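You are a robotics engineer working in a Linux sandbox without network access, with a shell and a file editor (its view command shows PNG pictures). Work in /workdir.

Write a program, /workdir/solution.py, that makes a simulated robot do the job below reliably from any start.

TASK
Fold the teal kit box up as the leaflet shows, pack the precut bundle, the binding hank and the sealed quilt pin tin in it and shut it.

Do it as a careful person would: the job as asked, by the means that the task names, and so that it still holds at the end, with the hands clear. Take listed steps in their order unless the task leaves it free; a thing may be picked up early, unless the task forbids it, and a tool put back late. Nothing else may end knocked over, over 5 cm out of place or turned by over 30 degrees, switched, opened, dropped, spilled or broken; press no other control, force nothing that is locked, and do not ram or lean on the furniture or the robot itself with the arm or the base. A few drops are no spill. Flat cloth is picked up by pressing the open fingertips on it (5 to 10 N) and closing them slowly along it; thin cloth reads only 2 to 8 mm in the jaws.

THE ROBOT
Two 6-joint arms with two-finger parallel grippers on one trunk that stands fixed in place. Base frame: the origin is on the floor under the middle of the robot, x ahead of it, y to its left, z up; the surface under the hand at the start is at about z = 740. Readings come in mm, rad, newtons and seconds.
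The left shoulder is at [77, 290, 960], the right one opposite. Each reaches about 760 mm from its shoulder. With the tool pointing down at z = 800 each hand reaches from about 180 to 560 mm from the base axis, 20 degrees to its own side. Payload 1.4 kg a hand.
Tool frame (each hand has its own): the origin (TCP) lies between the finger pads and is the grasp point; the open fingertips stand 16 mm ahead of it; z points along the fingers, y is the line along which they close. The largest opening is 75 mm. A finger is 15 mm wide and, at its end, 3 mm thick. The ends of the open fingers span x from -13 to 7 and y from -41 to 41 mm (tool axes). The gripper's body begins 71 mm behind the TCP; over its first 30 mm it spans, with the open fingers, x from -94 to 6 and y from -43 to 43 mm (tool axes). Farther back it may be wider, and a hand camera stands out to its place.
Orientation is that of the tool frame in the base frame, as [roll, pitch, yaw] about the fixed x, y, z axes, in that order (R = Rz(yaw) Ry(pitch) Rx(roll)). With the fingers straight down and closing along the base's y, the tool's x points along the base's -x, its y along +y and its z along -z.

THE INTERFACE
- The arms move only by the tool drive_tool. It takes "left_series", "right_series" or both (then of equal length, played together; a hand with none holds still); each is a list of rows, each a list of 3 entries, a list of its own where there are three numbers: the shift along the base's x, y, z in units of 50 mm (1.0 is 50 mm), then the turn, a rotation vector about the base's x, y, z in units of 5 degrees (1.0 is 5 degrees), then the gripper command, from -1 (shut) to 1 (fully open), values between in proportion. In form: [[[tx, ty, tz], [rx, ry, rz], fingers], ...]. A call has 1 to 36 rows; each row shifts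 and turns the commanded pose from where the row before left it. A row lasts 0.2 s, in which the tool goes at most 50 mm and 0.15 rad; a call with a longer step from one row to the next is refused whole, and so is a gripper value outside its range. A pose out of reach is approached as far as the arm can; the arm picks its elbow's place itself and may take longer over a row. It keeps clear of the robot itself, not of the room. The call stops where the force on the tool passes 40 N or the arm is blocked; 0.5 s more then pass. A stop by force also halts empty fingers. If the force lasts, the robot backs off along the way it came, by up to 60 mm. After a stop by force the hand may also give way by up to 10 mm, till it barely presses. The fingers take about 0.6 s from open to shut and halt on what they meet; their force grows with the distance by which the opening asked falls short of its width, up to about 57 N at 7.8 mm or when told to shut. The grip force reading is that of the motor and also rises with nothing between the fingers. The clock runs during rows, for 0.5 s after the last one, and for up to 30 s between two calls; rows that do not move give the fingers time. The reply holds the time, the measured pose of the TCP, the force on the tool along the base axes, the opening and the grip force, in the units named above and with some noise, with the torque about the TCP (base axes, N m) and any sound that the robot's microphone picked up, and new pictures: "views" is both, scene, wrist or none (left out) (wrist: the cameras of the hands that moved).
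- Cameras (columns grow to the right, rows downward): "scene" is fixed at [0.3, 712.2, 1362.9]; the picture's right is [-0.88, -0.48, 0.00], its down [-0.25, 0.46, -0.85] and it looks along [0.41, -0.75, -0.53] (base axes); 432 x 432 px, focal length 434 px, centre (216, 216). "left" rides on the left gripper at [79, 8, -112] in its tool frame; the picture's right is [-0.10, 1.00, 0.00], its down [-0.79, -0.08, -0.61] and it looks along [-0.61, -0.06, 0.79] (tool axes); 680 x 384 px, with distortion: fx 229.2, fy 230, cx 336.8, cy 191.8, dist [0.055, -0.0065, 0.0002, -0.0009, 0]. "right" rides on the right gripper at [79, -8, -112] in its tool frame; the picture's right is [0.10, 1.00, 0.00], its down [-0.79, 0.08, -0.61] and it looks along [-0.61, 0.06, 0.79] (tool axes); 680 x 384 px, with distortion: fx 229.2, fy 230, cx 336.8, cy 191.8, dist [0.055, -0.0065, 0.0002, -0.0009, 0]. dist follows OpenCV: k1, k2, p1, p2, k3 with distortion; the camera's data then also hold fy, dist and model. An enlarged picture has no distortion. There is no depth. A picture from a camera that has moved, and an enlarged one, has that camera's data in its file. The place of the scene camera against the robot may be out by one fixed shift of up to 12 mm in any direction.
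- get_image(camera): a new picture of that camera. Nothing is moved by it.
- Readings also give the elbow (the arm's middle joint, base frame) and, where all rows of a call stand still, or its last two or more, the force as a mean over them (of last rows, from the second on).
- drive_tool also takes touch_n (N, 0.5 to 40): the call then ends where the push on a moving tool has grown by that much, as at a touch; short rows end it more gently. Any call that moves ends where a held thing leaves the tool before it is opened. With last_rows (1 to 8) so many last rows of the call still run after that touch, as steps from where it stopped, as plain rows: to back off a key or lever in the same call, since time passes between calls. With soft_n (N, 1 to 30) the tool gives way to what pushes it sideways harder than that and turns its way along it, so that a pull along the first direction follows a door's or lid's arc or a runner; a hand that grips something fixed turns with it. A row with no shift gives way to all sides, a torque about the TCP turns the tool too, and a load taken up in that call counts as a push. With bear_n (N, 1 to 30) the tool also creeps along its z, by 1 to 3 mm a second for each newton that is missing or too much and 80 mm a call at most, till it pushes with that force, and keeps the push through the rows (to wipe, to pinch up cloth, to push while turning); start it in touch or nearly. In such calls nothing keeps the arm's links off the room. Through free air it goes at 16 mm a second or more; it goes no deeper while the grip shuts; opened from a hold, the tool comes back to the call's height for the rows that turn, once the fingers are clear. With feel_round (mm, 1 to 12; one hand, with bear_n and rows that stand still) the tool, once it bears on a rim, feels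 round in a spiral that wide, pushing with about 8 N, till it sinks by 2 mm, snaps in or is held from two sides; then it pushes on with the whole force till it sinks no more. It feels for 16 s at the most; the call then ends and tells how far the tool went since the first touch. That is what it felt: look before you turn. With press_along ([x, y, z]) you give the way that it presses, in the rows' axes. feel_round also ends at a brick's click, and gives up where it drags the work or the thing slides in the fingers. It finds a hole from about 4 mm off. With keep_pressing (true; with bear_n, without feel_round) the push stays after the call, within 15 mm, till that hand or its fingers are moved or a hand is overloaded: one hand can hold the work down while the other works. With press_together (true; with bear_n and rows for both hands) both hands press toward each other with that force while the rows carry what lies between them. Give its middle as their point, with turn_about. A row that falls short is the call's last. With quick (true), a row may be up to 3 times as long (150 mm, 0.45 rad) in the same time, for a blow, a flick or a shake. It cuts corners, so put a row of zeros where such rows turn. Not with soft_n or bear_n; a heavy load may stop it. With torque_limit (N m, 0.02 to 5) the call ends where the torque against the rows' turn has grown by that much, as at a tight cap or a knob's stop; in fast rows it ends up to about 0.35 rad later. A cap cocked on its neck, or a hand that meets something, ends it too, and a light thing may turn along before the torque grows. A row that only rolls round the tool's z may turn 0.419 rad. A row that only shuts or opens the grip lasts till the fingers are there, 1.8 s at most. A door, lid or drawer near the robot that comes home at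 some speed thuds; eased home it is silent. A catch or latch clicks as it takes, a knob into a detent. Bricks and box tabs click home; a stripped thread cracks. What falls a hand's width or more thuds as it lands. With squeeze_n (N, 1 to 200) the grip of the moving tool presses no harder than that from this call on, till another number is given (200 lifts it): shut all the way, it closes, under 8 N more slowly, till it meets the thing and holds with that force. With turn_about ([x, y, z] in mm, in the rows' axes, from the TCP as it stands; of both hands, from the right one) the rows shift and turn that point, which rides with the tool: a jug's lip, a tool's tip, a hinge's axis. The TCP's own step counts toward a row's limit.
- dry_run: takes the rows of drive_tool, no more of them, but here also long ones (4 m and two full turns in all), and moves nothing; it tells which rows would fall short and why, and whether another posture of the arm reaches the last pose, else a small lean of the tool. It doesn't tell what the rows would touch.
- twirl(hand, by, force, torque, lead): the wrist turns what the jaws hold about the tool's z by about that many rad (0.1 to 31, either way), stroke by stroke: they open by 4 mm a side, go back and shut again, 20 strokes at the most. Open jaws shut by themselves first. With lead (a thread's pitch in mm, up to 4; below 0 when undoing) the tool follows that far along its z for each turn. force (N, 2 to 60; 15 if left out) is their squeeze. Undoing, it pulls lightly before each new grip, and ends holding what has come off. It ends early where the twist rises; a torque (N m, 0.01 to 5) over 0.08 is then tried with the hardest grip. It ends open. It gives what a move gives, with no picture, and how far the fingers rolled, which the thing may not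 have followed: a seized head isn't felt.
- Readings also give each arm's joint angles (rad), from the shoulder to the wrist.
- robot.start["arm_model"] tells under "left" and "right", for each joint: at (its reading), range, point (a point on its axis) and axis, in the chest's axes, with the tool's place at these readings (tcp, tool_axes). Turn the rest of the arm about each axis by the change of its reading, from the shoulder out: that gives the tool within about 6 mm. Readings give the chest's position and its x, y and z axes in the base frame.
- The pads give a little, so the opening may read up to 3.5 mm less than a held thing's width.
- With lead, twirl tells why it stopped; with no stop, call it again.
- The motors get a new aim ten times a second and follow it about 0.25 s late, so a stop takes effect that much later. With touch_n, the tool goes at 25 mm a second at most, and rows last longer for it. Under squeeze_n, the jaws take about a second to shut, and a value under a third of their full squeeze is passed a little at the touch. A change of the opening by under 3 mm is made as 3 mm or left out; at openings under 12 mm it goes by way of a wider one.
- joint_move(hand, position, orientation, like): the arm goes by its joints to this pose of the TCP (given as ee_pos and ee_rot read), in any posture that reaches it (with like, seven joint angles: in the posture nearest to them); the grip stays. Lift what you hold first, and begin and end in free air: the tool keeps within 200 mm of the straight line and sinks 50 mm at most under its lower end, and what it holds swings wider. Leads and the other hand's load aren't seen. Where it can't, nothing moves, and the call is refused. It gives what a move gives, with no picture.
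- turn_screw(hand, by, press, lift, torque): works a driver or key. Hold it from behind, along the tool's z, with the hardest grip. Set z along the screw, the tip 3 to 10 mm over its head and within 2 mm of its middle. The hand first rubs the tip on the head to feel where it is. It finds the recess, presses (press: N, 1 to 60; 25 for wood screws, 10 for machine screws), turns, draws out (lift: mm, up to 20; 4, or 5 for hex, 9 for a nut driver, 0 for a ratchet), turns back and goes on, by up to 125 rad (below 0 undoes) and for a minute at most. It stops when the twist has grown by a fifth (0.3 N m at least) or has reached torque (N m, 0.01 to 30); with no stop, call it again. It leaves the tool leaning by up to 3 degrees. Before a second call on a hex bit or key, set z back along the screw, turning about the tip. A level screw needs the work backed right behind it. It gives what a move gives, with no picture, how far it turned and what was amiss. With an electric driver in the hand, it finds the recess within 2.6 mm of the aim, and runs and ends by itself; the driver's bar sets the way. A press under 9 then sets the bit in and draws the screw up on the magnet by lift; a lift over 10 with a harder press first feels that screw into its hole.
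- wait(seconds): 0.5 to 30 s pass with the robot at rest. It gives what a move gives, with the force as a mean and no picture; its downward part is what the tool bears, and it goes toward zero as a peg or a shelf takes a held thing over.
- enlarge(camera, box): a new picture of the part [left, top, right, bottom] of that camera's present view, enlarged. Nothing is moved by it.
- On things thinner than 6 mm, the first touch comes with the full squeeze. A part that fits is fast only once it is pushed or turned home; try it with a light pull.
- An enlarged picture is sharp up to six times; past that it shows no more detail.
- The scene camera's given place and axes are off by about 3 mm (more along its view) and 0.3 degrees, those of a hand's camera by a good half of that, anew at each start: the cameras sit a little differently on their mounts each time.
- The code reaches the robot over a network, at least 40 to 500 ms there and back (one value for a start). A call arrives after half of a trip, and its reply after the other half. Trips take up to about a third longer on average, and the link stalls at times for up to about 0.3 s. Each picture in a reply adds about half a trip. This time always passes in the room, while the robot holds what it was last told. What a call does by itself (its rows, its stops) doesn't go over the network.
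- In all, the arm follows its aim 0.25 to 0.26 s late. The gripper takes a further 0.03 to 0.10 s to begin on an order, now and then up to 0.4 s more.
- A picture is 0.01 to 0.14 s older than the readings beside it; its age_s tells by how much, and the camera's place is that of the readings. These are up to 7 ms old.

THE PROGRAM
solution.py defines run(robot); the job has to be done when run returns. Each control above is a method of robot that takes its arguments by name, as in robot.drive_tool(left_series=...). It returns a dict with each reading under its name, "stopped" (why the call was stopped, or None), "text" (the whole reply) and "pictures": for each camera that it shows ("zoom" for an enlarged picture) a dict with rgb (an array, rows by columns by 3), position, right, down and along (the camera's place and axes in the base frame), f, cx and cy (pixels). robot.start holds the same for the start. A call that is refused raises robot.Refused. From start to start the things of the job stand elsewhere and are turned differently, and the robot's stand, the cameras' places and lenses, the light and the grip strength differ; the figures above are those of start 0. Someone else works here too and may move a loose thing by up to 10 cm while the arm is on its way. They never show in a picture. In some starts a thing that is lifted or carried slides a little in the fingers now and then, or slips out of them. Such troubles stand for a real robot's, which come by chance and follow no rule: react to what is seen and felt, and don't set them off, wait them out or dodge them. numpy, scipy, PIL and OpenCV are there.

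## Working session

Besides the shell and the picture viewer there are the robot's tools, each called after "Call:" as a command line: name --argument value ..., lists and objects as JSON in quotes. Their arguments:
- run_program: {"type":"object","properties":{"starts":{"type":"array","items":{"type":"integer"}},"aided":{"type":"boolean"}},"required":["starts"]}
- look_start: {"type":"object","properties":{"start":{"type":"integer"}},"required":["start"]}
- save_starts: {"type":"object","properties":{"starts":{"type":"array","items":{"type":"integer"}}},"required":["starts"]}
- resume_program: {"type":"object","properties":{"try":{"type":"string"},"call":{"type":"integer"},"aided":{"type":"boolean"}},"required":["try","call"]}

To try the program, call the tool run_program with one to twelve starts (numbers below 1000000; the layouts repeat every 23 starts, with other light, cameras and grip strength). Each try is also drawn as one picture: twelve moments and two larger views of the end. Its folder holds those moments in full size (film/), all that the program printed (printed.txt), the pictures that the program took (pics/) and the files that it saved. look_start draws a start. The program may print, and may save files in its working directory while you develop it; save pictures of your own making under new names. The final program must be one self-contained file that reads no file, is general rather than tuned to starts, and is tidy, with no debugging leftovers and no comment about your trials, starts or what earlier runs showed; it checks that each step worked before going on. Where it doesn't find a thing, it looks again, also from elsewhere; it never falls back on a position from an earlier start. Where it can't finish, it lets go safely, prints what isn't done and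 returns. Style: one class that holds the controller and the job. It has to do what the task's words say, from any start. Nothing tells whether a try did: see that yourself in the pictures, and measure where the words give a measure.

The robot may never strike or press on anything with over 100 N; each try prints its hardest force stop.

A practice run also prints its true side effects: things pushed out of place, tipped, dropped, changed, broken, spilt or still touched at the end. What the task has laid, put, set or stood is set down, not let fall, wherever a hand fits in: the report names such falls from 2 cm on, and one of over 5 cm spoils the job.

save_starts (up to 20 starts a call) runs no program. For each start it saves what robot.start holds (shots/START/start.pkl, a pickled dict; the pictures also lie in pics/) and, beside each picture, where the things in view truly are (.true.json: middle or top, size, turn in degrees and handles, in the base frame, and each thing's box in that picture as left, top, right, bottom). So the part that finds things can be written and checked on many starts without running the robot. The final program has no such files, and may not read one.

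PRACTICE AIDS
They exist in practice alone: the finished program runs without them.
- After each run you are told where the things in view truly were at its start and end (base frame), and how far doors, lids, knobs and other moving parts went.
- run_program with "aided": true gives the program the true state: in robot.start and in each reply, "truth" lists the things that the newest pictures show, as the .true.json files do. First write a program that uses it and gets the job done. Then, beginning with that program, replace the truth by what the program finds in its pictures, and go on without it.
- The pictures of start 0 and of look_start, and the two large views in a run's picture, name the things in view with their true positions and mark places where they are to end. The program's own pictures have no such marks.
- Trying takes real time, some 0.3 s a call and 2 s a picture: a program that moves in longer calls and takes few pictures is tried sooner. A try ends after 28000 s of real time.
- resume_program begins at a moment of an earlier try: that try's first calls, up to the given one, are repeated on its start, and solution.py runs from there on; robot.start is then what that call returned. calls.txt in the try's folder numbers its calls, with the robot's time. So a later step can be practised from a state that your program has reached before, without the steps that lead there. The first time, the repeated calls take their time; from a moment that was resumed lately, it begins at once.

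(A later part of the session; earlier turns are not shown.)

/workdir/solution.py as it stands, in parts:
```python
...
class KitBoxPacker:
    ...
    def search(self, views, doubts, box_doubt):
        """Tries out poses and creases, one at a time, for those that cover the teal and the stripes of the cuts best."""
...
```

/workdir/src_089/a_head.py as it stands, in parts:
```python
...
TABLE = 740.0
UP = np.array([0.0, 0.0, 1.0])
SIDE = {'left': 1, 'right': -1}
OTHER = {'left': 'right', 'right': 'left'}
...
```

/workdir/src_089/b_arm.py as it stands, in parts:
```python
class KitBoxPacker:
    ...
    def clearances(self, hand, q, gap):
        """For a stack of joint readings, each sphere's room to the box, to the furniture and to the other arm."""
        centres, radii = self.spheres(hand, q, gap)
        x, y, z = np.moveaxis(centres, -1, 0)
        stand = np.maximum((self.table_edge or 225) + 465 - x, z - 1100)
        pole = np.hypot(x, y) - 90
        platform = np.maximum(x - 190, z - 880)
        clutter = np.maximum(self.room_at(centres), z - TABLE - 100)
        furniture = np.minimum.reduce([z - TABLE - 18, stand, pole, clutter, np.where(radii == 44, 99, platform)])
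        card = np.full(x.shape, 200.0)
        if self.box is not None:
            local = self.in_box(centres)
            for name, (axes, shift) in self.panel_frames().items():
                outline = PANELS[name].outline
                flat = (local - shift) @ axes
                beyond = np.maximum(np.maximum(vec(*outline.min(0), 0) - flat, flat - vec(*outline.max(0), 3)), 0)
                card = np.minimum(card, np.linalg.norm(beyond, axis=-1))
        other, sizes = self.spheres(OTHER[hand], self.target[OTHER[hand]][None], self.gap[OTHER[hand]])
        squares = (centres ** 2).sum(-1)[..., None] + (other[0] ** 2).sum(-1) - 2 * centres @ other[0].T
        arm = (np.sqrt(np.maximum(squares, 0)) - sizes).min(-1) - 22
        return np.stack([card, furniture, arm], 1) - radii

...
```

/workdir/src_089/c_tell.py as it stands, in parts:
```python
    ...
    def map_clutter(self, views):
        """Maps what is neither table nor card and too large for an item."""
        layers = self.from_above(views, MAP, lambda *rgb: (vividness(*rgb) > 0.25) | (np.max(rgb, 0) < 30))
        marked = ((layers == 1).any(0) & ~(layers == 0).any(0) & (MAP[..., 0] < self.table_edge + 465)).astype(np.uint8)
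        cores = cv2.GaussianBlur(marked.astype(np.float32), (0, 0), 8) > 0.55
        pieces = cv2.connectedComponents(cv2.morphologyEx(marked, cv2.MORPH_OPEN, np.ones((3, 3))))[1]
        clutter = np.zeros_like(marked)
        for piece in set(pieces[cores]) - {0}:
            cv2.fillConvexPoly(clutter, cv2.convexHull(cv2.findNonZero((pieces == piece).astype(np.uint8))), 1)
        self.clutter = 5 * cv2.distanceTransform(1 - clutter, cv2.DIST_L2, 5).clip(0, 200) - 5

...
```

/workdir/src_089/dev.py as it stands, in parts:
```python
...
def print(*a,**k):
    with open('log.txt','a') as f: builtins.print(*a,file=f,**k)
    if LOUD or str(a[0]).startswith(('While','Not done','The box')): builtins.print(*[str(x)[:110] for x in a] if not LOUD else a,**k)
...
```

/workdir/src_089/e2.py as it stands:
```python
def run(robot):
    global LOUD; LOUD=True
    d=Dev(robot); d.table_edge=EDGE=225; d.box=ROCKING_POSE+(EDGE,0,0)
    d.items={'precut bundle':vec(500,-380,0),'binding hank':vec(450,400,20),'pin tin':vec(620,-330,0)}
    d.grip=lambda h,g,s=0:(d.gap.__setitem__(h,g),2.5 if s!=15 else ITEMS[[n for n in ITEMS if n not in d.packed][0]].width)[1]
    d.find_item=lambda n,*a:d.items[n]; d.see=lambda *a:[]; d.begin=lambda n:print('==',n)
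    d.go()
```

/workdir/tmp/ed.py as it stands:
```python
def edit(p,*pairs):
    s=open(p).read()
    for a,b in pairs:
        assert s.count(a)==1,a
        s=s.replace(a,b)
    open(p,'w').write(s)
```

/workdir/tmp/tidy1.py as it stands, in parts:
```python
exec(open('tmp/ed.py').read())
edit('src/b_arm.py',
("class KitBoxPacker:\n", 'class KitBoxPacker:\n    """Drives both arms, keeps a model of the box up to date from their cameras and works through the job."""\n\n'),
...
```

```bash
cd /workdir && cat > tmp/tidy2.py <<'EOF'
exec(open('tmp/ed.py').read())
edit('src/a_head.py',
("UP = np.array([0.0, 0.0, 1.0])\n", """WORK_DEPTH = 465  # the hands keep this near to the table's edge, in front of the leaflet
NEAREST_EDGE = 225  # the cautious limit for that edge, until it has been seen
UP = np.array([0.0, 0.0, 1.0])
"""))
edit('src/b_arm.py', ("(self.table_edge or 225) + 465 - x", "(self.table_edge or NEAREST_EDGE) + WORK_DEPTH - x"))
edit('src/c_tell.py', ("self.table_edge + 465)", "self.table_edge + WORK_DEPTH)"))
EOF
python3 tmp/tidy2.py && ./mk.sh src/e2.py && python3 dry.py | tail -3 && python3 final.py && diff solution_089.py solution.py; python3 - <<'EOF'
import ast,re
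src=open('/workdir/solution.py').read(); T=ast.parse(src)
loads={n.id for n in ast.walk(T) if isinstance(n,ast.Name) and isinstance(n.ctx,ast.Load)}|{n.attr for n in ast.walk(T) if isinstance(n,ast.Attribute) and isinstance(n.ctx,ast.Load)}
print('unused defs',[n.name for n in ast.walk(T) if isinstance(n,(ast.FunctionDef,ast.ClassDef)) and n.name not in loads])
for f in ast.walk(T):
    if isinstance(f,ast.FunctionDef):
        st={n.id for n in ast.walk(f) if isinstance(n,ast.Name) and isinstance(n.ctx,ast.Store)}|{a.arg for a in f.args.args}
        ld={n.id for n in ast.walk(f) if isinstance(n,ast.Name) and isinstance(n.ctx,ast.Load)}
        if st-ld-{'_','self'}: print(f.name,st-ld-{'_','self'})
print('imports unused',[a.asname or a.name for n in T.body if isinstance(n,(ast.Import,ast.ImportFrom)) for a in n.names if (a.asname or a.name) not in loads])
print([l.strip() for l in src.split('\n') if re.search(r'\bopen\(|truth|pickle|print\(|\btrial|\brun \d|start \d',l)])
EOF
cp solution.py solution_091.py; cp -r src src_091
```

```text
The box is folded, packed and shut.

dry ok
1766 lines; longest 130 ; over 130: 0
16a17,18
> WORK_DEPTH = 465  # the hands keep this near to the table's edge, in front of the leaflet
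> NEAREST_EDGE = 225  # the cautious limit for that edge, until it has been seen
484c486
<         stand = np.maximum((self.table_edge or 225) + 465 - x, z - 1100)
---
>         stand = np.maximum((self.table_edge or NEAREST_EDGE) + WORK_DEPTH - x, z - 1100)
998c1000
<         marked = ((layers == 1).any(0) & ~(layers == 0).any(0) & (MAP[..., 0] < self.table_edge + 465)).astype(np.uint8)
---
>         marked = ((layers == 1).any(0) & ~(layers == 0).any(0) & (MAP[..., 0] < self.table_edge + WORK_DEPTH)).astype(np.uint8)
unused defs ['__init__']
imports unused []
["print(f'While trying to {step}: {setback}.')", 'print(f"Not done: {\', \'.join(undone)}." if undone else \'The box is folded, packed and shut.\')']
```

Call:
run_program --starts '[28,29,30,31,34,38,41,42,43,44,45,49]' --aided false

```text
start 28: the program ran to its end; ended at 1464 s after 686 calls; force stops 1, the hardest at 40 N; side effects: none; picture: runs/091_start28/film.png
truly, at the start (base frame, mm): teal kit box middle [494.0, -114.0, 741.0], turned 47.0 degrees; precut bundle middle [437.0, -497.0, 749.0], turned -69.0 degrees; teal kit box inside top [491.0, -111.0, 743.0], turned 47.0 degrees; binding hank middle [392.0, 183.0, 748.0], turned -110.0 degrees; sealed quilt pin tin middle [553.0, -367.0, 748.0], turned 127.0 degrees; teal kit box left lid wing middle [291.0, -75.0, 741.0], turned to 0.0 degrees (shut 90.0, open 0.0); teal kit box tuck flap middle [305.0, 60.0, 741.0], turned to -0.0 degrees (shut 90.0, open 0.0); teal kit box lid middle [366.0, 4.0, 741.0], turned to -0.0 degrees (shut 90.0, open 0.0); teal kit box left inner wall middle [364.0, -255.0, 741.0], turned to 0.0 degrees (shut 90.0, open 0.0); teal kit box left back ear middle [348.0, -144.0, 741.0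], turned to 0.0 degrees (shut 90.0, open 0.0); teal kit box left wall top middle [385.0, -232.0, 741.0], turned to 0.0 degrees (shut 90.0, open 0.0); teal kit box back wall middle [429.0, -54.0, 741.0], turned to -0.0 degrees (shut 90.0, open 0.0); teal kit box left front ear middle [476.0, -262.0, 741.0], turned to -0.0 degrees (shut 90.0, open 0.0); teal kit box left outer wall middle [407.0, -208.0, 741.0], turned to -0.0 degrees (shut 90.0, open 0.0); teal kit box right lid wing middle [438.0, 85.0, 741.0], turned to 0.0 degrees (shut 90.0, open 0.0); teal kit box right back ear middle [512.0, 34.0, 741.0], turned to 0.0 degrees (shut 90.0, open 0.0)
truly, at the end (base frame, mm): teal kit box left wall top middle [405.0, 123.0, 800.0], turned to 89.4 degrees (shut 90.0, open 0.0); teal kit box left outer wall middle [405.0, 126.0, 771.0], turned to 89.5 degrees (shut 90.0, open 0.0); teal kit box left lid wing middle [407.0, 113.0, 776.0], turned to 95.0 degrees (shut 90.0, open 0.0); teal kit box right wall top middle [423.0, -67.0, 800.0], turned to 88.2 degrees (shut 90.0, open 0.0); teal kit box right outer wall middle [423.0, -70.0, 771.0], turned to 89.5 degrees (shut 90.0, open 0.0); teal kit box right inner wall middle [422.0, -63.0, 771.0], turned to 91.1 degrees (shut 90.0, open 0.0); teal kit box lid middle [415.0, 28.0, 797.0], turned to 91.5 degrees (shut 90.0, open 0.0); teal kit box front wall middle [355.0, 22.0, 770.0], turned to 89.3 degrees (shut 90.0, open 0.0); teal kit box tuck flap middle [358.0, 23.0, 769.0], turned to 88.0 degrees (shut 90.0, open 0.0); teal kit box back wall middle [472.0, 33.0, 771.0], turned to 90.8 degrees (shut 90.0, open 0.0); folded t-shirt middle [430.0, -695.0, 771.0], turned -89.0 degrees; folded t-shirt middle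 [433.0, -691.0, 750.0], turned -91.0 degrees
truly, parts that move: teal kit box left lid wing turns from 90 (shut) to 0 (open) degrees: 0 at the start, 0 to 172 on the way, 95 at the end; teal kit box tuck flap turns from 90 (shut) to 0 (open) degrees: -0 at the start, -10.3 to 120.8 on the way, 88 at the end; teal kit box lid turns from 90 (shut) to 0 (open) degrees: -0 at the start, -50.1 to 91.5 on the way, 91.5 at the end; teal kit box left inner wall turns from 90 (shut) to 0 (open) degrees: 0 at the start, -1.5 to 107.4 on the way, 89.9 at the end; teal kit box left back ear turns from 90 (shut) to 0 (open) degrees: 0 at the start, -78.9 to 172 on the way, 89.5 at the end; teal kit box left wall top turns from 90 (shut) to 0 (open) degrees: 0 at the start, -1.5 to 99.4 on the way, 89.4 at the end; teal kit box back wall turns from 90 (shut) to 0 (open) degrees: -0 at the start, -2.8 to 161.6 on the way, 90.8 at the end; teal kit box left front ear turns from 90 (shut) to 0 (open) degrees: -0 at the start, -34.4 to 164.3 on the way, 89.5 at the end
The box is folded, packed and shut.

start 29: the program ran to its end; ended at 1427 s after 743 calls; force stops 0; side effects: none; picture: runs/091_start29/film.png
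truly, at the start (base frame, mm): teal kit box middle [556.0, -23.0, 741.0], turned 128.0 degrees; precut bundle middle [513.0, -376.0, 749.0], turned 61.0 degrees; teal kit box inside top [553.0, -26.0, 743.0], turned 128.0 degrees; binding hank middle [514.0, 280.0, 748.0], turned -102.0 degrees; sealed quilt pin tin middle [407.0, -305.0, 748.0], turned -92.0 degrees; teal kit box tuck flap middle [353.0, -181.0, 741.0], turned to -0.0 degrees (shut 90.0, open 0.0); teal kit box right lid wing middle [351.0, -45.0, 741.0], turned to 0.0 degrees (shut 90.0, open 0.0); teal kit box right back ear middle [413.0, 19.0, 741.0], turned to 0.0 degrees (shut 90.0, open 0.0); teal kit box right inner wall middle [438.0, 128.0, 741.0], turned to 0.0 degrees (shut 90.0, open 0.0); teal kit box lid middle [418.0, -130.0, 741.0], turned to -0.0 degrees (shut 90.0, open 0.0); teal kit box right wall top middle [458.0, 103.0, 741.0], turned to 0.0 degrees (shut 90.0, open 0.0); teal kit box right outer wall middle [478.0, 77.0, 741.0], turned to -0.0 degrees (shut 90.0, open 0.0); teal kit box left lid wing middle [483.0, -217.0, 741.0], turned to 0.0 degrees (shut 90.0, open 0.0); teal kit box back wall middle [486.0, -77.0, 741.0], turned to -0.0 degrees (shut 90.0, open 0.0); teal kit box right front ear middle [550.0, 125.0, 741.0], turned to -0.0 degrees (shut 90.0, open 0.0); teal kit box left back ear middle [562.0, -172.0, 741.0], turned to 0.0 degrees (shut 90.0, open 0.0)
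truly, at the end (base frame, mm): teal kit box left wall top middle [405.0, 109.0, 800.0], turned to 87.9 degrees (shut 90.0, open 0.0); teal kit box left outer wall middle [404.0, 112.0, 771.0], turned to 89.5 degrees (shut 90.0, open 0.0); teal kit box left inner wall middle [405.0, 105.0, 771.0], turned to 91.4 degrees (shut 90.0, open 0.0); teal kit box left lid wing middle [406.0, 100.0, 776.0], turned to 92.7 degrees (shut 90.0, open 0.0); teal kit box right wall top middle [422.0, -81.0, 800.0], turned to 87.8 degrees (shut 90.0, open 0.0); teal kit box right outer wall middle [422.0, -84.0, 771.0], turned to 89.5 degrees (shut 90.0, open 0.0); teal kit box right inner wall middle [422.0, -77.0, 771.0], turned to 91.5 degrees (shut 90.0, open 0.0); teal kit box lid middle [414.0, 14.0, 797.0], turned to 91.5 degrees (shut 90.0, open 0.0); teal kit box front wall middle [354.0, 9.0, 770.0], turned to 89.3 degrees (shut 90.0, open 0.0); teal kit box tuck flap middle [357.0, 9.0, 769.0], turned to 88.0 degrees (shut 90.0, open 0.0); teal kit box back wall middle [472.0, 20.0, 771.0], turned to 90.8 degrees (shut 90.0, open 0.0); folded t-shirt middle [480.0, -645.0, 771.0], turned -89.0 degrees; folded t-shirt middle [483.0, -641.0, 750.0], turned -91.0 degrees
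truly, parts that move: teal kit box tuck flap turns from 90 (shut) to 0 (open) degrees: -0 at the start, -9.5 to 122.5 on the way, 88 at the end; teal kit box right lid wing turns from 90 (shut) to 0 (open) degrees: 0 at the start, -8.9 to 172 on the way, 93.3 at the end; teal kit box right back ear turns from 90 (shut) to 0 (open) degrees: 0 at the start, -40.3 to 172 on the way, 89.5 at the end; teal kit box right inner wall turns from 90 (shut) to 0 (open) degrees: 0 at the start, 0 to 110.3 on the way, 91.5 at the end; teal kit box lid turns from 90 (shut) to 0 (open) degrees: -0 at the start, -52.3 to 91.5 on the way, 91.5 at the end; teal kit box right wall top turns from 90 (shut) to 0 (open) degrees: 0 at the start, 0 to 94.7 on the way, 87.8 at the end; teal kit box right outer wall turns from 90 (shut) to 0 (open) degrees: -0 at the start, -1 to 90.5 on the way, 89.5 at the end; teal kit box left lid wing turns from 90 (shut) to 0 (open) degrees: 0 at the start, 0 to 172 on the way, 92.7 at the end
The box is folded, packed and shut.

start 30: the program ran to its end; ended at 1226 s after 654 calls; force stops 0; side effects: none; picture: runs/091_start30/film.png
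truly, at the start (base frame, mm): teal kit box middle [374.0, -50.0, 741.0], turned -73.0 degrees; precut bundle middle [403.0, -444.0, 749.0], turned 0.0 degrees; teal kit box inside top [378.0, -49.0, 743.0], turned -73.0 degrees; binding hank middle [399.0, 366.0, 748.0], turned -159.0 degrees; sealed quilt pin tin middle [470.0, -321.0, 748.0], turned 67.0 degrees; teal kit box left front ear middle [257.0, 41.0, 741.0], turned to -0.0 degrees (shut 90.0, open 0.0); teal kit box left outer wall middle [338.0, 72.0, 741.0], turned to -0.0 degrees (shut 90.0, open 0.0); teal kit box right inner wall middle [429.0, -234.0, 741.0], turned to 0.0 degrees (shut 90.0, open 0.0); teal kit box left wall top middle [328.0, 103.0, 741.0], turned to 0.0 degrees (shut 90.0, open 0.0); teal kit box left inner wall middle [319.0, 134.0, 741.0], turned to 0.0 degrees (shut 90.0, open 0.0); teal kit box right wall top middle [420.0, -203.0, 741.0], turned to 0.0 degrees (shut 90.0, open 0.0); teal kit box right front ear middle [326.0, -191.0, 741.0], turned to -0.0 degrees (shut 90.0, open 0.0); teal kit box front wall middle [290.0, -75.0, 741.0], turned to 0.0 degrees (shut 90.0, open 0.0); teal kit box right outer wall middle [411.0, -172.0, 741.0], turned to -0.0 degrees (shut 90.0, open 0.0); teal kit box left back ear middle [423.0, 91.0, 741.0], turned to 0.0 degrees (shut 90.0, open 0.0); teal kit box right back ear middle [492.0, -141.0, 741.0], turned to 0.0 degrees (shut 90.0, open 0.0)
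truly, at the end (base frame, mm): teal kit box left wall top middle [408.0, 105.0, 800.0], turned to 88.2 degrees (shut 90.0, open 0.0); teal kit box left outer wall middle [408.0, 109.0, 771.0], turned to 89.5 degrees (shut 90.0, open 0.0); teal kit box left inner wall middle [408.0, 102.0, 771.0], turned to 91.1 degrees (shut 90.0, open 0.0); teal kit box left lid wing middle [409.0, 96.0, 776.0], turned to 93.3 degrees (shut 90.0, open 0.0); teal kit box right wall top middle [419.0, -85.0, 800.0], turned to 87.6 degrees (shut 90.0, open 0.0); teal kit box right outer wall middle [419.0, -88.0, 771.0], turned to 89.5 degrees (shut 90.0, open 0.0); teal kit box right inner wall middle [419.0, -81.0, 771.0], turned to 91.7 degrees (shut 90.0, open 0.0); teal kit box lid middle [414.0, 10.0, 797.0], turned to 91.5 degrees (shut 90.0, open 0.0); teal kit box front wall middle [354.0, 7.0, 770.0], turned to 89.3 degrees (shut 90.0, open 0.0); teal kit box tuck flap middle [358.0, 7.0, 769.0], turned to 88.0 degrees (shut 90.0, open 0.0); teal kit box back wall middle [472.0, 14.0, 771.0], turned to 90.8 degrees (shut 90.0, open 0.0); folded t-shirt middle [380.0, -645.0, 771.0], turned -89.0 degrees; folded t-shirt middle [383.0, -641.0, 750.0], turned -91.0 degrees
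truly, parts that move: teal kit box left front ear turns from 90 (shut) to 0 (open) degrees: -0 at the start, -31.5 to 161.9 on the way, 89.5 at the end; teal kit box left outer wall turns from 90 (shut) to 0 (open) degrees: -0 at the start, -3.6 to 90.5 on the way, 89.5 at the end; teal kit box right inner wall turns from 90 (shut) to 0 (open) degrees: 0 at the start, 0 to 109.8 on the way, 91.7 at the end; teal kit box left wall top turns from 90 (shut) to 0 (open) degrees: 0 at the start, 0 to 99.6 on the way, 88.2 at the end; teal kit box left inner wall turns from 90 (shut) to 0 (open) degrees: 0 at the start, 0 to 109.4 on the way, 91.1 at the end; teal kit box right wall top turns from 90 (shut) to 0 (open) degrees: 0 at the start, 0 to 99.5 on the way, 87.6 at the end; teal kit box right front ear turns from 90 (shut) to 0 (open) degrees: -0 at the start, -31.5 to 162.4 on the way, 89.5 at the end; teal kit box front wall turns from 90 (shut) to 0 (open) degrees: 0 at the start, -2.7 to 148.1 on the way, 89.3 at the end
The box is folded, packed and shut.

start 31: the program ran to its end; ended at 1460 s after 673 calls; force stops 0; side effects: none; picture: runs/091_start31/film.png
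truly, at the start (base frame, mm): teal kit box middle [428.0, -149.0, 741.0], turned -54.0 degrees; precut bundle middle [400.0, -429.0, 749.0], turned 41.0 degrees; teal kit box inside top [432.0, -146.0, 743.0], turned -54.0 degrees; binding hank middle [415.0, 269.0, 748.0], turned -146.0 degrees; sealed quilt pin tin middle [599.0, -393.0, 748.0], turned -46.0 degrees; teal kit box left inner wall middle [317.0, 7.0, 741.0], turned to 0.0 degrees (shut 90.0, open 0.0); teal kit box left wall top middle [335.0, -19.0, 741.0], turned to 0.0 degrees (shut 90.0, open 0.0); teal kit box left outer wall middle [354.0, -45.0, 741.0], turned to -0.0 degrees (shut 90.0, open 0.0); teal kit box left front ear middle [287.0, -101.0, 741.0], turned to -0.0 degrees (shut 90.0, open 0.0); teal kit box left back ear middle [428.0, 0.0, 741.0], turned to 0.0 degrees (shut 90.0, open 0.0); teal kit box front wall middle [357.0, -200.0, 741.0], turned to 0.0 degrees (shut 90.0, open 0.0); teal kit box right front ear middle [429.0, -297.0, 741.0], turned to -0.0 degrees (shut 90.0, open 0.0); teal kit box left lid wing middle [508.0, 42.0, 741.0], turned to 0.0 degrees (shut 90.0, open 0.0); teal kit box back wall middle [500.0, -97.0, 741.0], turned to -0.0 degrees (shut 90.0, open 0.0); teal kit box right outer wall middle [503.0, -252.0, 741.0], turned to -0.0 degrees (shut 90.0, open 0.0); teal kit box right wall top middle [522.0, -278.0, 741.0], turned to 0.0 degrees (shut 90.0, open 0.0)
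truly, at the end (base frame, mm): teal kit box left wall top middle [406.0, 119.0, 800.0], turned to 87.5 degrees (shut 90.0, open 0.0); teal kit box left outer wall middle [405.0, 122.0, 771.0], turned to 89.5 degrees (shut 90.0, open 0.0); teal kit box left inner wall middle [406.0, 115.0, 771.0], turned to 91.8 degrees (shut 90.0, open 0.0); teal kit box left lid wing middle [407.0, 109.0, 776.0], turned to 93.8 degrees (shut 90.0, open 0.0); teal kit box right wall top middle [420.0, -71.0, 800.0], turned to 87.9 degrees (shut 90.0, open 0.0); teal kit box right outer wall middle [420.0, -75.0, 771.0], turned to 89.5 degrees (shut 90.0, open 0.0); teal kit box right inner wall middle [419.0, -67.0, 771.0], turned to 91.4 degrees (shut 90.0, open 0.0); teal kit box lid middle [413.0, 24.0, 797.0], turned to 91.5 degrees (shut 90.0, open 0.0); teal kit box front wall middle [353.0, 19.0, 770.0], turned to 89.3 degrees (shut 90.0, open 0.0); teal kit box tuck flap middle [357.0, 20.0, 769.0], turned to 88.0 degrees (shut 90.0, open 0.0); teal kit box back wall middle [471.0, 28.0, 771.0], turned to 90.8 degrees (shut 90.0, open 0.0); folded t-shirt middle [430.0, -645.0, 771.0], turned -89.0 degrees; folded t-shirt middle [433.0, -641.0, 750.0], turned -91.0 degrees
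truly, parts that move: teal kit box left inner wall turns from 90 (shut) to 0 (open) degrees: 0 at the start, 0 to 109.4 on the way, 91.8 at the end; teal kit box left wall top turns from 90 (shut) to 0 (open) degrees: 0 at the start, 0 to 99.6 on the way, 87.5 at the end; teal kit box left outer wall turns from 90 (shut) to 0 (open) degrees: -0 at the start, -1.7 to 90.5 on the way, 89.5 at the end; teal kit box left front ear turns from 90 (shut) to 0 (open) degrees: -0 at the start, -39.9 to 161.8 on the way, 89.5 at the end; teal kit box left back ear turns from 90 (shut) to 0 (open) degrees: 0 at the start, -78.9 to 171.9 on the way, 89.5 at the end; teal kit box front wall turns from 90 (shut) to 0 (open) degrees: 0 at the start, -3.9 to 150.2 on the way, 89.3 at the end; teal kit box right front ear turns from 90 (shut) to 0 (open) degrees: -0 at the start, -39.9 to 162.3 on the way, 89.5 at the end; teal kit box left lid wing turns from 90 (shut) to 0 (open) degrees: 0 at the start, -1.4 to 172 on the way, 93.8 at the end
The box is folded, packed and shut.

start 34: the program ran to its end; ended at 1311 s after 677 calls; force stops 0; side effects: none; picture: runs/091_start34/film.png
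truly, at the start (base frame, mm): teal kit box middle [453.0, 14.0, 741.0], turned -39.0 degrees; precut bundle middle [403.0, -265.0, 749.0], turned -13.0 degrees; teal kit box inside top [456.0, 17.0, 743.0], turned -39.0 degrees; binding hank middle [419.0, 354.0, 748.0], turned -94.0 degrees; sealed quilt pin tin middle [544.0, -280.0, 748.0], turned -140.0 degrees; teal kit box left wall top middle [329.0, 114.0, 741.0], turned to 0.0 degrees (shut 90.0, open 0.0); teal kit box left inner wall middle [304.0, 134.0, 741.0], turned to 0.0 degrees (shut 90.0, open 0.0); teal kit box left outer wall middle [354.0, 94.0, 741.0], turned to -0.0 degrees (shut 90.0, open 0.0); teal kit box left front ear middle [305.0, 22.0, 741.0], turned to -0.0 degrees (shut 90.0, open 0.0); teal kit box left back ear middle [414.0, 157.0, 741.0], turned to 0.0 degrees (shut 90.0, open 0.0); teal kit box front wall middle [398.0, -55.0, 741.0], turned to 0.0 degrees (shut 90.0, open 0.0); teal kit box back wall middle [509.0, 82.0, 741.0], turned to -0.0 degrees (shut 90.0, open 0.0); teal kit box left lid wing middle [480.0, 218.0, 741.0], turned to 0.0 degrees (shut 90.0, open 0.0); teal kit box right front ear middle [493.0, -130.0, 741.0], turned to -0.0 degrees (shut 90.0, open 0.0); teal kit box lid middle [563.0, 149.0, 741.0], turned to -0.0 degrees (shut 90.0, open 0.0); teal kit box right outer wall middle [553.0, -67.0, 741.0], turned to -0.0 degrees (shut 90.0, open 0.0)
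truly, at the end (base frame, mm): teal kit box left wall top middle [415.0, 114.0, 800.0], turned to 88.4 degrees (shut 90.0, open 0.0); teal kit box left outer wall middle [414.0, 117.0, 771.0], turned to 89.5 degrees (shut 90.0, open 0.0); teal kit box right wall top middle [431.0, -76.0, 800.0], turned to 88.2 degrees (shut 90.0, open 0.0); teal kit box left lid wing middle [416.0, 105.0, 776.0], turned to 91.8 degrees (shut 90.0, open 0.0); teal kit box right outer wall middle [431.0, -79.0, 771.0], turned to 89.5 degrees (shut 90.0, open 0.0); teal kit box right inner wall middle [431.0, -72.0, 771.0], turned to 91.1 degrees (shut 90.0, open 0.0); folded t-shirt middle [430.0, -545.0, 771.0], turned -89.0 degrees; folded t-shirt middle [433.0, -541.0, 750.0], turned -91.0 degrees; teal kit box lid middle [424.0, 19.0, 797.0], turned to 91.5 degrees (shut 90.0, open 0.0); teal kit box front wall middle [364.0, 14.0, 770.0], turned to 89.6 degrees (shut 90.0, open 0.0); teal kit box tuck flap middle [367.0, 14.0, 769.0], turned to 88.0 degrees (shut 90.0, open 0.0); teal kit box back wall middle [481.0, 24.0, 771.0], turned to 90.8 degrees (shut 90.0, open 0.0)
truly, parts that move: teal kit box left wall top turns from 90 (shut) to 0 (open) degrees: 0 at the start, 0 to 99.3 on the way, 88.4 at the end; teal kit box left inner wall turns from 90 (shut) to 0 (open) degrees: 0 at the start, 0 to 109.9 on the way, 90.9 at the end; teal kit box left outer wall turns from 90 (shut) to 0 (open) degrees: -0 at the start, -1.5 to 90.5 on the way, 89.5 at the end; teal kit box left front ear turns from 90 (shut) to 0 (open) degrees: -0 at the start, -26.9 to 170.7 on the way, 89.5 at the end; teal kit box left back ear turns from 90 (shut) to 0 (open) degrees: 0 at the start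, -76.9 to 172 on the way, 89.5 at the end; teal kit box front wall turns from 90 (shut) to 0 (open) degrees: 0 at the start, -2.6 to 146.4 on the way, 89.6 at the end; teal kit box back wall turns from 90 (shut) to 0 (open) degrees: -0 at the start, -0.9 to 160.8 on the way, 90.8 at the end; teal kit box left lid wing turns from 90 (shut) to 0 (open) degrees: 0 at the start, 0 to 172 on the way, 91.8 at the end
The box is folded, packed and shut.

start 38: the program ran to its end; ended at 1367 s after 692 calls; force stops 0; side effects: none; picture: runs/091_start38/film.png
truly, at the start (base frame, mm): teal kit box middle [357.0, -57.0, 741.0], turned -82.0 degrees; precut bundle middle [336.0, -371.0, 749.0], turned 165.0 degrees; teal kit box inside top [361.0, -57.0, 743.0], turned -82.0 degrees; binding hank middle [320.0, 260.0, 748.0], turned -139.0 degrees; sealed quilt pin tin middle [425.0, -336.0, 748.0], turned -11.0 degrees; teal kit box left front ear middle [255.0, 51.0, 741.0], turned to -0.0 degrees (shut 90.0, open 0.0); teal kit box left outer wall middle [340.0, 69.0, 741.0], turned to -0.0 degrees (shut 90.0, open 0.0); teal kit box front wall middle [270.0, -69.0, 741.0], turned to 0.0 degrees (shut 90.0, open 0.0); teal kit box left wall top middle [335.0, 101.0, 741.0], turned to 0.0 degrees (shut 90.0, open 0.0); teal kit box left inner wall middle [331.0, 133.0, 741.0], turned to 0.0 degrees (shut 90.0, open 0.0); teal kit box right front ear middle [288.0, -189.0, 741.0], turned to -0.0 degrees (shut 90.0, open 0.0); teal kit box right inner wall middle [384.0, -247.0, 741.0], turned to 0.0 degrees (shut 90.0, open 0.0); teal kit box left back ear middle [427.0, 75.0, 741.0], turned to 0.0 degrees (shut 90.0, open 0.0); teal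 kit box right wall top middle [379.0, -215.0, 741.0], turned to 0.0 degrees (shut 90.0, open 0.0); teal kit box right outer wall middle [375.0, -183.0, 741.0], turned to -0.0 degrees (shut 90.0, open 0.0); teal kit box back wall middle [445.0, -45.0, 741.0], turned to -0.0 degrees (shut 90.0, open 0.0)
truly, at the end (base frame, mm): teal kit box left wall top middle [413.0, 121.0, 800.0], turned to 87.9 degrees (shut 90.0, open 0.0); teal kit box left outer wall middle [412.0, 124.0, 771.0], turned to 89.5 degrees (shut 90.0, open 0.0); teal kit box left lid wing middle [413.0, 111.0, 776.0], turned to 93.1 degrees (shut 90.0, open 0.0); teal kit box right wall top middle [424.0, -69.0, 800.0], turned to 87.7 degrees (shut 90.0, open 0.0); teal kit box right outer wall middle [424.0, -73.0, 771.0], turned to 89.5 degrees (shut 90.0, open 0.0); teal kit box right inner wall middle [424.0, -66.0, 771.0], turned to 91.6 degrees (shut 90.0, open 0.0); teal kit box lid middle [419.0, 26.0, 797.0], turned to 91.5 degrees (shut 90.0, open 0.0); teal kit box front wall middle [359.0, 22.0, 770.0], turned to 89.3 degrees (shut 90.0, open 0.0); teal kit box tuck flap middle [362.0, 22.0, 769.0], turned to 88.1 degrees (shut 90.0, open 0.0); teal kit box back wall middle [477.0, 29.0, 771.0], turned to 90.8 degrees (shut 90.0, open 0.0); folded t-shirt middle [380.0, -645.0, 771.0], turned -89.0 degrees; folded t-shirt middle [383.0, -641.0, 750.0], turned -91.0 degrees
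truly, parts that move: teal kit box left front ear turns from 90 (shut) to 0 (open) degrees: -0 at the start, -29.3 to 161.6 on the way, 89.5 at the end; teal kit box left outer wall turns from 90 (shut) to 0 (open) degrees: -0 at the start, -1.5 to 90.4 on the way, 89.5 at the end; teal kit box front wall turns from 90 (shut) to 0 (open) degrees: 0 at the start, -2.7 to 147.8 on the way, 89.3 at the end; teal kit box left wall top turns from 90 (shut) to 0 (open) degrees: 0 at the start, 0 to 99.7 on the way, 87.9 at the end; teal kit box left inner wall turns from 90 (shut) to 0 (open) degrees: 0 at the start, 0 to 110.2 on the way, 91.4 at the end; teal kit box right front ear turns from 90 (shut) to 0 (open) degrees: -0 at the start, -29.3 to 161.6 on the way, 89.5 at the end; teal kit box right inner wall turns from 90 (shut) to 0 (open) degrees: 0 at the start, 0 to 110.3 on the way, 91.6 at the end; teal kit box left back ear turns from 90 (shut) to 0 (open) degrees: 0 at the start, -76.2 to 172 on the way, 89.5 at the end
While trying to pack the pin tin: a move was cut short (stopped in row 1 (right hand): the held thing left the tool; the commanded pose is now the measured one).
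The box is folded, packed and shut.

start 41: the program ran to its end; ended at 1279 s after 692 calls; force stops 0; side effects: none; picture: runs/091_start41/film.png
truly, at the start (base frame, mm): teal kit box middle [405.0, -23.0, 741.0], turned -66.0 degrees; precut bundle middle [337.0, -279.0, 749.0], turned -69.0 degrees; teal kit box inside top [409.0, -22.0, 743.0], turned -66.0 degrees; binding hank middle [467.0, 264.0, 748.0], turned -67.0 degrees; sealed quilt pin tin middle [489.0, -305.0, 748.0], turned -166.0 degrees; teal kit box left outer wall middle [353.0, 93.0, 741.0], turned to -0.0 degrees (shut 90.0, open 0.0); teal kit box right front ear middle [377.0, -169.0, 741.0], turned to -0.0 degrees (shut 90.0, open 0.0); teal kit box left wall top middle [339.0, 122.0, 741.0], turned to 0.0 degrees (shut 90.0, open 0.0); teal kit box left front ear middle [276.0, 51.0, 741.0], turned to -0.0 degrees (shut 90.0, open 0.0); teal kit box left inner wall middle [326.0, 151.0, 741.0], turned to 0.0 degrees (shut 90.0, open 0.0); teal kit box left back ear middle [434.0, 123.0, 741.0], turned to 0.0 degrees (shut 90.0, open 0.0); teal kit box right outer wall middle [458.0, -139.0, 741.0], turned to -0.0 degrees (shut 90.0, open 0.0); teal kit box right wall top middle [472.0, -169.0, 741.0], turned to 0.0 degrees (shut 90.0, open 0.0); teal kit box front wall middle [326.0, -60.0, 741.0], turned to 0.0 degrees (shut 90.0, open 0.0); teal kit box right inner wall middle [485.0, -198.0, 741.0], turned to 0.0 degrees (shut 90.0, open 0.0); teal kit box back wall middle [486.0, 13.0, 741.0], turned to -0.0 degrees (shut 90.0, open 0.0)
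truly, at the end (base frame, mm): teal kit box left wall top middle [404.0, 121.0, 800.0], turned to 88.2 degrees (shut 90.0, open 0.0); teal kit box left outer wall middle [404.0, 124.0, 771.0], turned to 89.5 degrees (shut 90.0, open 0.0); teal kit box left inner wall middle [405.0, 117.0, 771.0], turned to 91.1 degrees (shut 90.0, open 0.0); teal kit box left lid wing middle [406.0, 112.0, 776.0], turned to 91.8 degrees (shut 90.0, open 0.0); teal kit box right wall top middle [418.0, -69.0, 800.0], turned to 87.4 degrees (shut 90.0, open 0.0); teal kit box right outer wall middle [419.0, -72.0, 771.0], turned to 89.5 degrees (shut 90.0, open 0.0); teal kit box right inner wall middle [418.0, -65.0, 771.0], turned to 91.8 degrees (shut 90.0, open 0.0); teal kit box lid middle [412.0, 26.0, 797.0], turned to 91.5 degrees (shut 90.0, open 0.0); teal kit box front wall middle [352.0, 22.0, 770.0], turned to 89.5 degrees (shut 90.0, open 0.0); teal kit box tuck flap middle [355.0, 22.0, 769.0], turned to 88.0 degrees (shut 90.0, open 0.0); teal kit box back wall middle [470.0, 30.0, 771.0], turned to 90.8 degrees (shut 90.0, open 0.0); folded t-shirt middle [430.0, -645.0, 771.0], turned -89.0 degrees; folded t-shirt middle [433.0, -641.0, 750.0], turned -91.0 degrees
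truly, parts that move: teal kit box left outer wall turns from 90 (shut) to 0 (open) degrees: -0 at the start, -1.6 to 90.5 on the way, 89.5 at the end; teal kit box right front ear turns from 90 (shut) to 0 (open) degrees: -0 at the start, -23.9 to 161.5 on the way, 89.5 at the end; teal kit box left wall top turns from 90 (shut) to 0 (open) degrees: 0 at the start, 0 to 99.6 on the way, 88.2 at the end; teal kit box left front ear turns from 90 (shut) to 0 (open) degrees: -0 at the start, -23.9 to 160.5 on the way, 89.5 at the end; teal kit box left inner wall turns from 90 (shut) to 0 (open) degrees: 0 at the start, 0 to 109.4 on the way, 91.1 at the end; teal kit box left back ear turns from 90 (shut) to 0 (open) degrees: 0 at the start, -78.2 to 172 on the way, 89.5 at the end; teal kit box right outer wall turns from 90 (shut) to 0 (open) degrees: -0 at the start, -0 to 90.5 on the way, 89.5 at the end; teal kit box right wall top turns from 90 (shut) to 0 (open) degrees: 0 at the start, 0 to 97.8 on the way, 87.4 at the end
The box is folded, packed and shut.

start 42: the program ran to its end; ended at 1395 s after 694 calls; force stops 0; side effects: none; picture: runs/091_start42/film.png
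truly, at the start (base frame, mm): teal kit box middle [463.0, -45.0, 741.0], turned -81.0 degrees; precut bundle middle [567.0, -341.0, 749.0], turned 65.0 degrees; teal kit box inside top [466.0, -44.0, 743.0], turned -81.0 degrees; binding hank middle [555.0, 411.0, 748.0], turned -178.0 degrees; sealed quilt pin tin middle [630.0, -224.0, 748.0], turned -167.0 degrees; teal kit box right front ear middle [396.0, -178.0, 741.0], turned to -0.0 degrees (shut 90.0, open 0.0); teal kit box front wall middle [376.0, -59.0, 741.0], turned to 0.0 degrees (shut 90.0, open 0.0); teal kit box right outer wall middle [483.0, -171.0, 741.0], turned to -0.0 degrees (shut 90.0, open 0.0); teal kit box right wall top middle [488.0, -203.0, 741.0], turned to 0.0 degrees (shut 90.0, open 0.0); teal kit box left front ear middle [357.0, 61.0, 741.0], turned to -0.0 degrees (shut 90.0, open 0.0); teal kit box right inner wall middle [493.0, -234.0, 741.0], turned to 0.0 degrees (shut 90.0, open 0.0); teal kit box left wall top middle [437.0, 113.0, 741.0], turned to 0.0 degrees (shut 90.0, open 0.0); teal kit box left inner wall middle [432.0, 144.0, 741.0], turned to 0.0 degrees (shut 90.0, open 0.0); teal kit box left outer wall middle [442.0, 81.0, 741.0], turned to -0.0 degrees (shut 90.0, open 0.0); teal kit box right back ear middle [568.0, -150.0, 741.0], turned to 0.0 degrees (shut 90.0, open 0.0); teal kit box back wall middle [550.0, -31.0, 741.0], turned to -0.0 degrees (shut 90.0, open 0.0)
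truly, at the end (base frame, mm): teal kit box left wall top middle [398.0, 113.0, 800.0], turned to 88.4 degrees (shut 90.0, open 0.0); teal kit box left outer wall middle [397.0, 117.0, 771.0], turned to 89.5 degrees (shut 90.0, open 0.0); teal kit box left inner wall middle [398.0, 110.0, 771.0], turned to 90.9 degrees (shut 90.0, open 0.0); teal kit box left lid wing middle [398.0, 104.0, 776.0], turned to 93.4 degrees (shut 90.0, open 0.0); teal kit box right wall top middle [406.0, -77.0, 800.0], turned to 88.3 degrees (shut 90.0, open 0.0); teal kit box right outer wall middle [406.0, -80.0, 771.0], turned to 89.5 degrees (shut 90.0, open 0.0); teal kit box right inner wall middle [405.0, -73.0, 771.0], turned to 91.0 degrees (shut 90.0, open 0.0); teal kit box lid middle [402.0, 18.0, 797.0], turned to 91.5 degrees (shut 90.0, open 0.0); folded t-shirt middle [480.0, -545.0, 771.0], turned -89.0 degrees; teal kit box front wall middle [342.0, 16.0, 770.0], turned to 89.3 degrees (shut 90.0, open 0.0); folded t-shirt middle [483.0, -541.0, 750.0], turned -91.0 degrees; teal kit box back wall middle [460.0, 21.0, 771.0], turned to 90.8 degrees (shut 90.0, open 0.0)
truly, parts that move: teal kit box right front ear turns from 90 (shut) to 0 (open) degrees: -0 at the start, -44.7 to 161.2 on the way, 89.5 at the end; teal kit box front wall turns from 90 (shut) to 0 (open) degrees: 0 at the start, -2.4 to 151.7 on the way, 89.3 at the end; teal kit box right outer wall turns from 90 (shut) to 0 (open) degrees: -0 at the start, -0.1 to 90.5 on the way, 89.5 at the end; teal kit box right wall top turns from 90 (shut) to 0 (open) degrees: 0 at the start, 0 to 99.1 on the way, 88.3 at the end; teal kit box left front ear turns from 90 (shut) to 0 (open) degrees: -0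 at the start, -44.7 to 172 on the way, 89.5 at the end; teal kit box right inner wall turns from 90 (shut) to 0 (open) degrees: 0 at the start, 0 to 109.6 on the way, 91 at the end; teal kit box left wall top turns from 90 (shut) to 0 (open) degrees: 0 at the start, -0.3 to 99.4 on the way, 88.4 at the end; teal kit box left inner wall turns from 90 (shut) to 0 (open) degrees: 0 at the start, -0.1 to 110.5 on the way, 90.9 at the end
The box is folded, packed and shut.

start 43: the program ran to its end; ended at 1383 s after 676 calls; force stops 0; side effects: none; picture: runs/091_start43/film.png
truly, at the start (base frame, mm): teal kit box middle [362.0, 67.0, 741.0], turned -93.0 degrees; precut bundle middle [404.0, -324.0, 749.0], turned -148.0 degrees; teal kit box inside top [366.0, 67.0, 743.0], turned -93.0 degrees; binding hank middle [421.0, 372.0, 748.0], turned -14.0 degrees; sealed quilt pin tin middle [565.0, -218.0, 748.0], turned 159.0 degrees; teal kit box right inner wall middle [353.0, -124.0, 741.0], turned to 0.0 degrees (shut 90.0, open 0.0); teal kit box right wall top middle [354.0, -93.0, 741.0], turned to 0.0 degrees (shut 90.0, open 0.0); teal kit box right outer wall middle [356.0, -60.0, 741.0], turned to -0.0 degrees (shut 90.0, open 0.0); teal kit box right front ear middle [270.0, -49.0, 741.0], turned to -0.0 degrees (shut 90.0, open 0.0); teal kit box right back ear middle [443.0, -58.0, 741.0], turned to 0.0 degrees (shut 90.0, open 0.0); teal kit box front wall middle [275.0, 71.0, 741.0], turned to -0.0 degrees (shut 90.0, open 0.0); teal kit box left inner wall middle [372.0, 258.0, 741.0], turned to 0.0 degrees (shut 90.0, open 0.0); teal kit box right lid wing middle [532.0, -50.0, 741.0], turned to 0.0 degrees (shut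 90.0, open 0.0); teal kit box back wall middle [450.0, 63.0, 741.0], turned to -0.0 degrees (shut 90.0, open 0.0); teal kit box left wall top middle [370.0, 227.0, 741.0], turned to 0.0 degrees (shut 90.0, open 0.0); teal kit box left front ear middle [282.0, 192.0, 741.0], turned to -0.0 degrees (shut 90.0, open 0.0)
truly, at the end (base frame, mm): teal kit box left wall top middle [404.0, 109.0, 800.0], turned to 87.9 degrees (shut 90.0, open 0.0); teal kit box left outer wall middle [404.0, 113.0, 771.0], turned to 89.5 degrees (shut 90.0, open 0.0); teal kit box left inner wall middle [405.0, 106.0, 771.0], turned to 91.4 degrees (shut 90.0, open 0.0); teal kit box left lid wing middle [405.0, 100.0, 776.0], turned to 94.5 degrees (shut 90.0, open 0.0); teal kit box right wall top middle [418.0, -80.0, 799.0], turned to 91.5 degrees (shut 90.0, open 0.0); teal kit box right outer wall middle [419.0, -84.0, 771.0], turned to 89.5 degrees (shut 90.0, open 0.0); teal kit box right inner wall middle [418.0, -77.0, 771.0], turned to 87.8 degrees (shut 90.0, open 0.0); folded t-shirt middle [430.0, -545.0, 771.0], turned -89.0 degrees; folded t-shirt middle [433.0, -541.0, 750.0], turned -91.0 degrees; teal kit box lid middle [412.0, 15.0, 797.0], turned to 91.5 degrees (shut 90.0, open 0.0); teal kit box front wall middle [352.0, 10.0, 770.0], turned to 89.3 degrees (shut 90.0, open 0.0); teal kit box tuck flap middle [355.0, 10.0, 769.0], turned to 88.0 degrees (shut 90.0, open 0.0); teal kit box back wall middle [470.0, 19.0, 771.0], turned to 90.8 degrees (shut 90.0, open 0.0)
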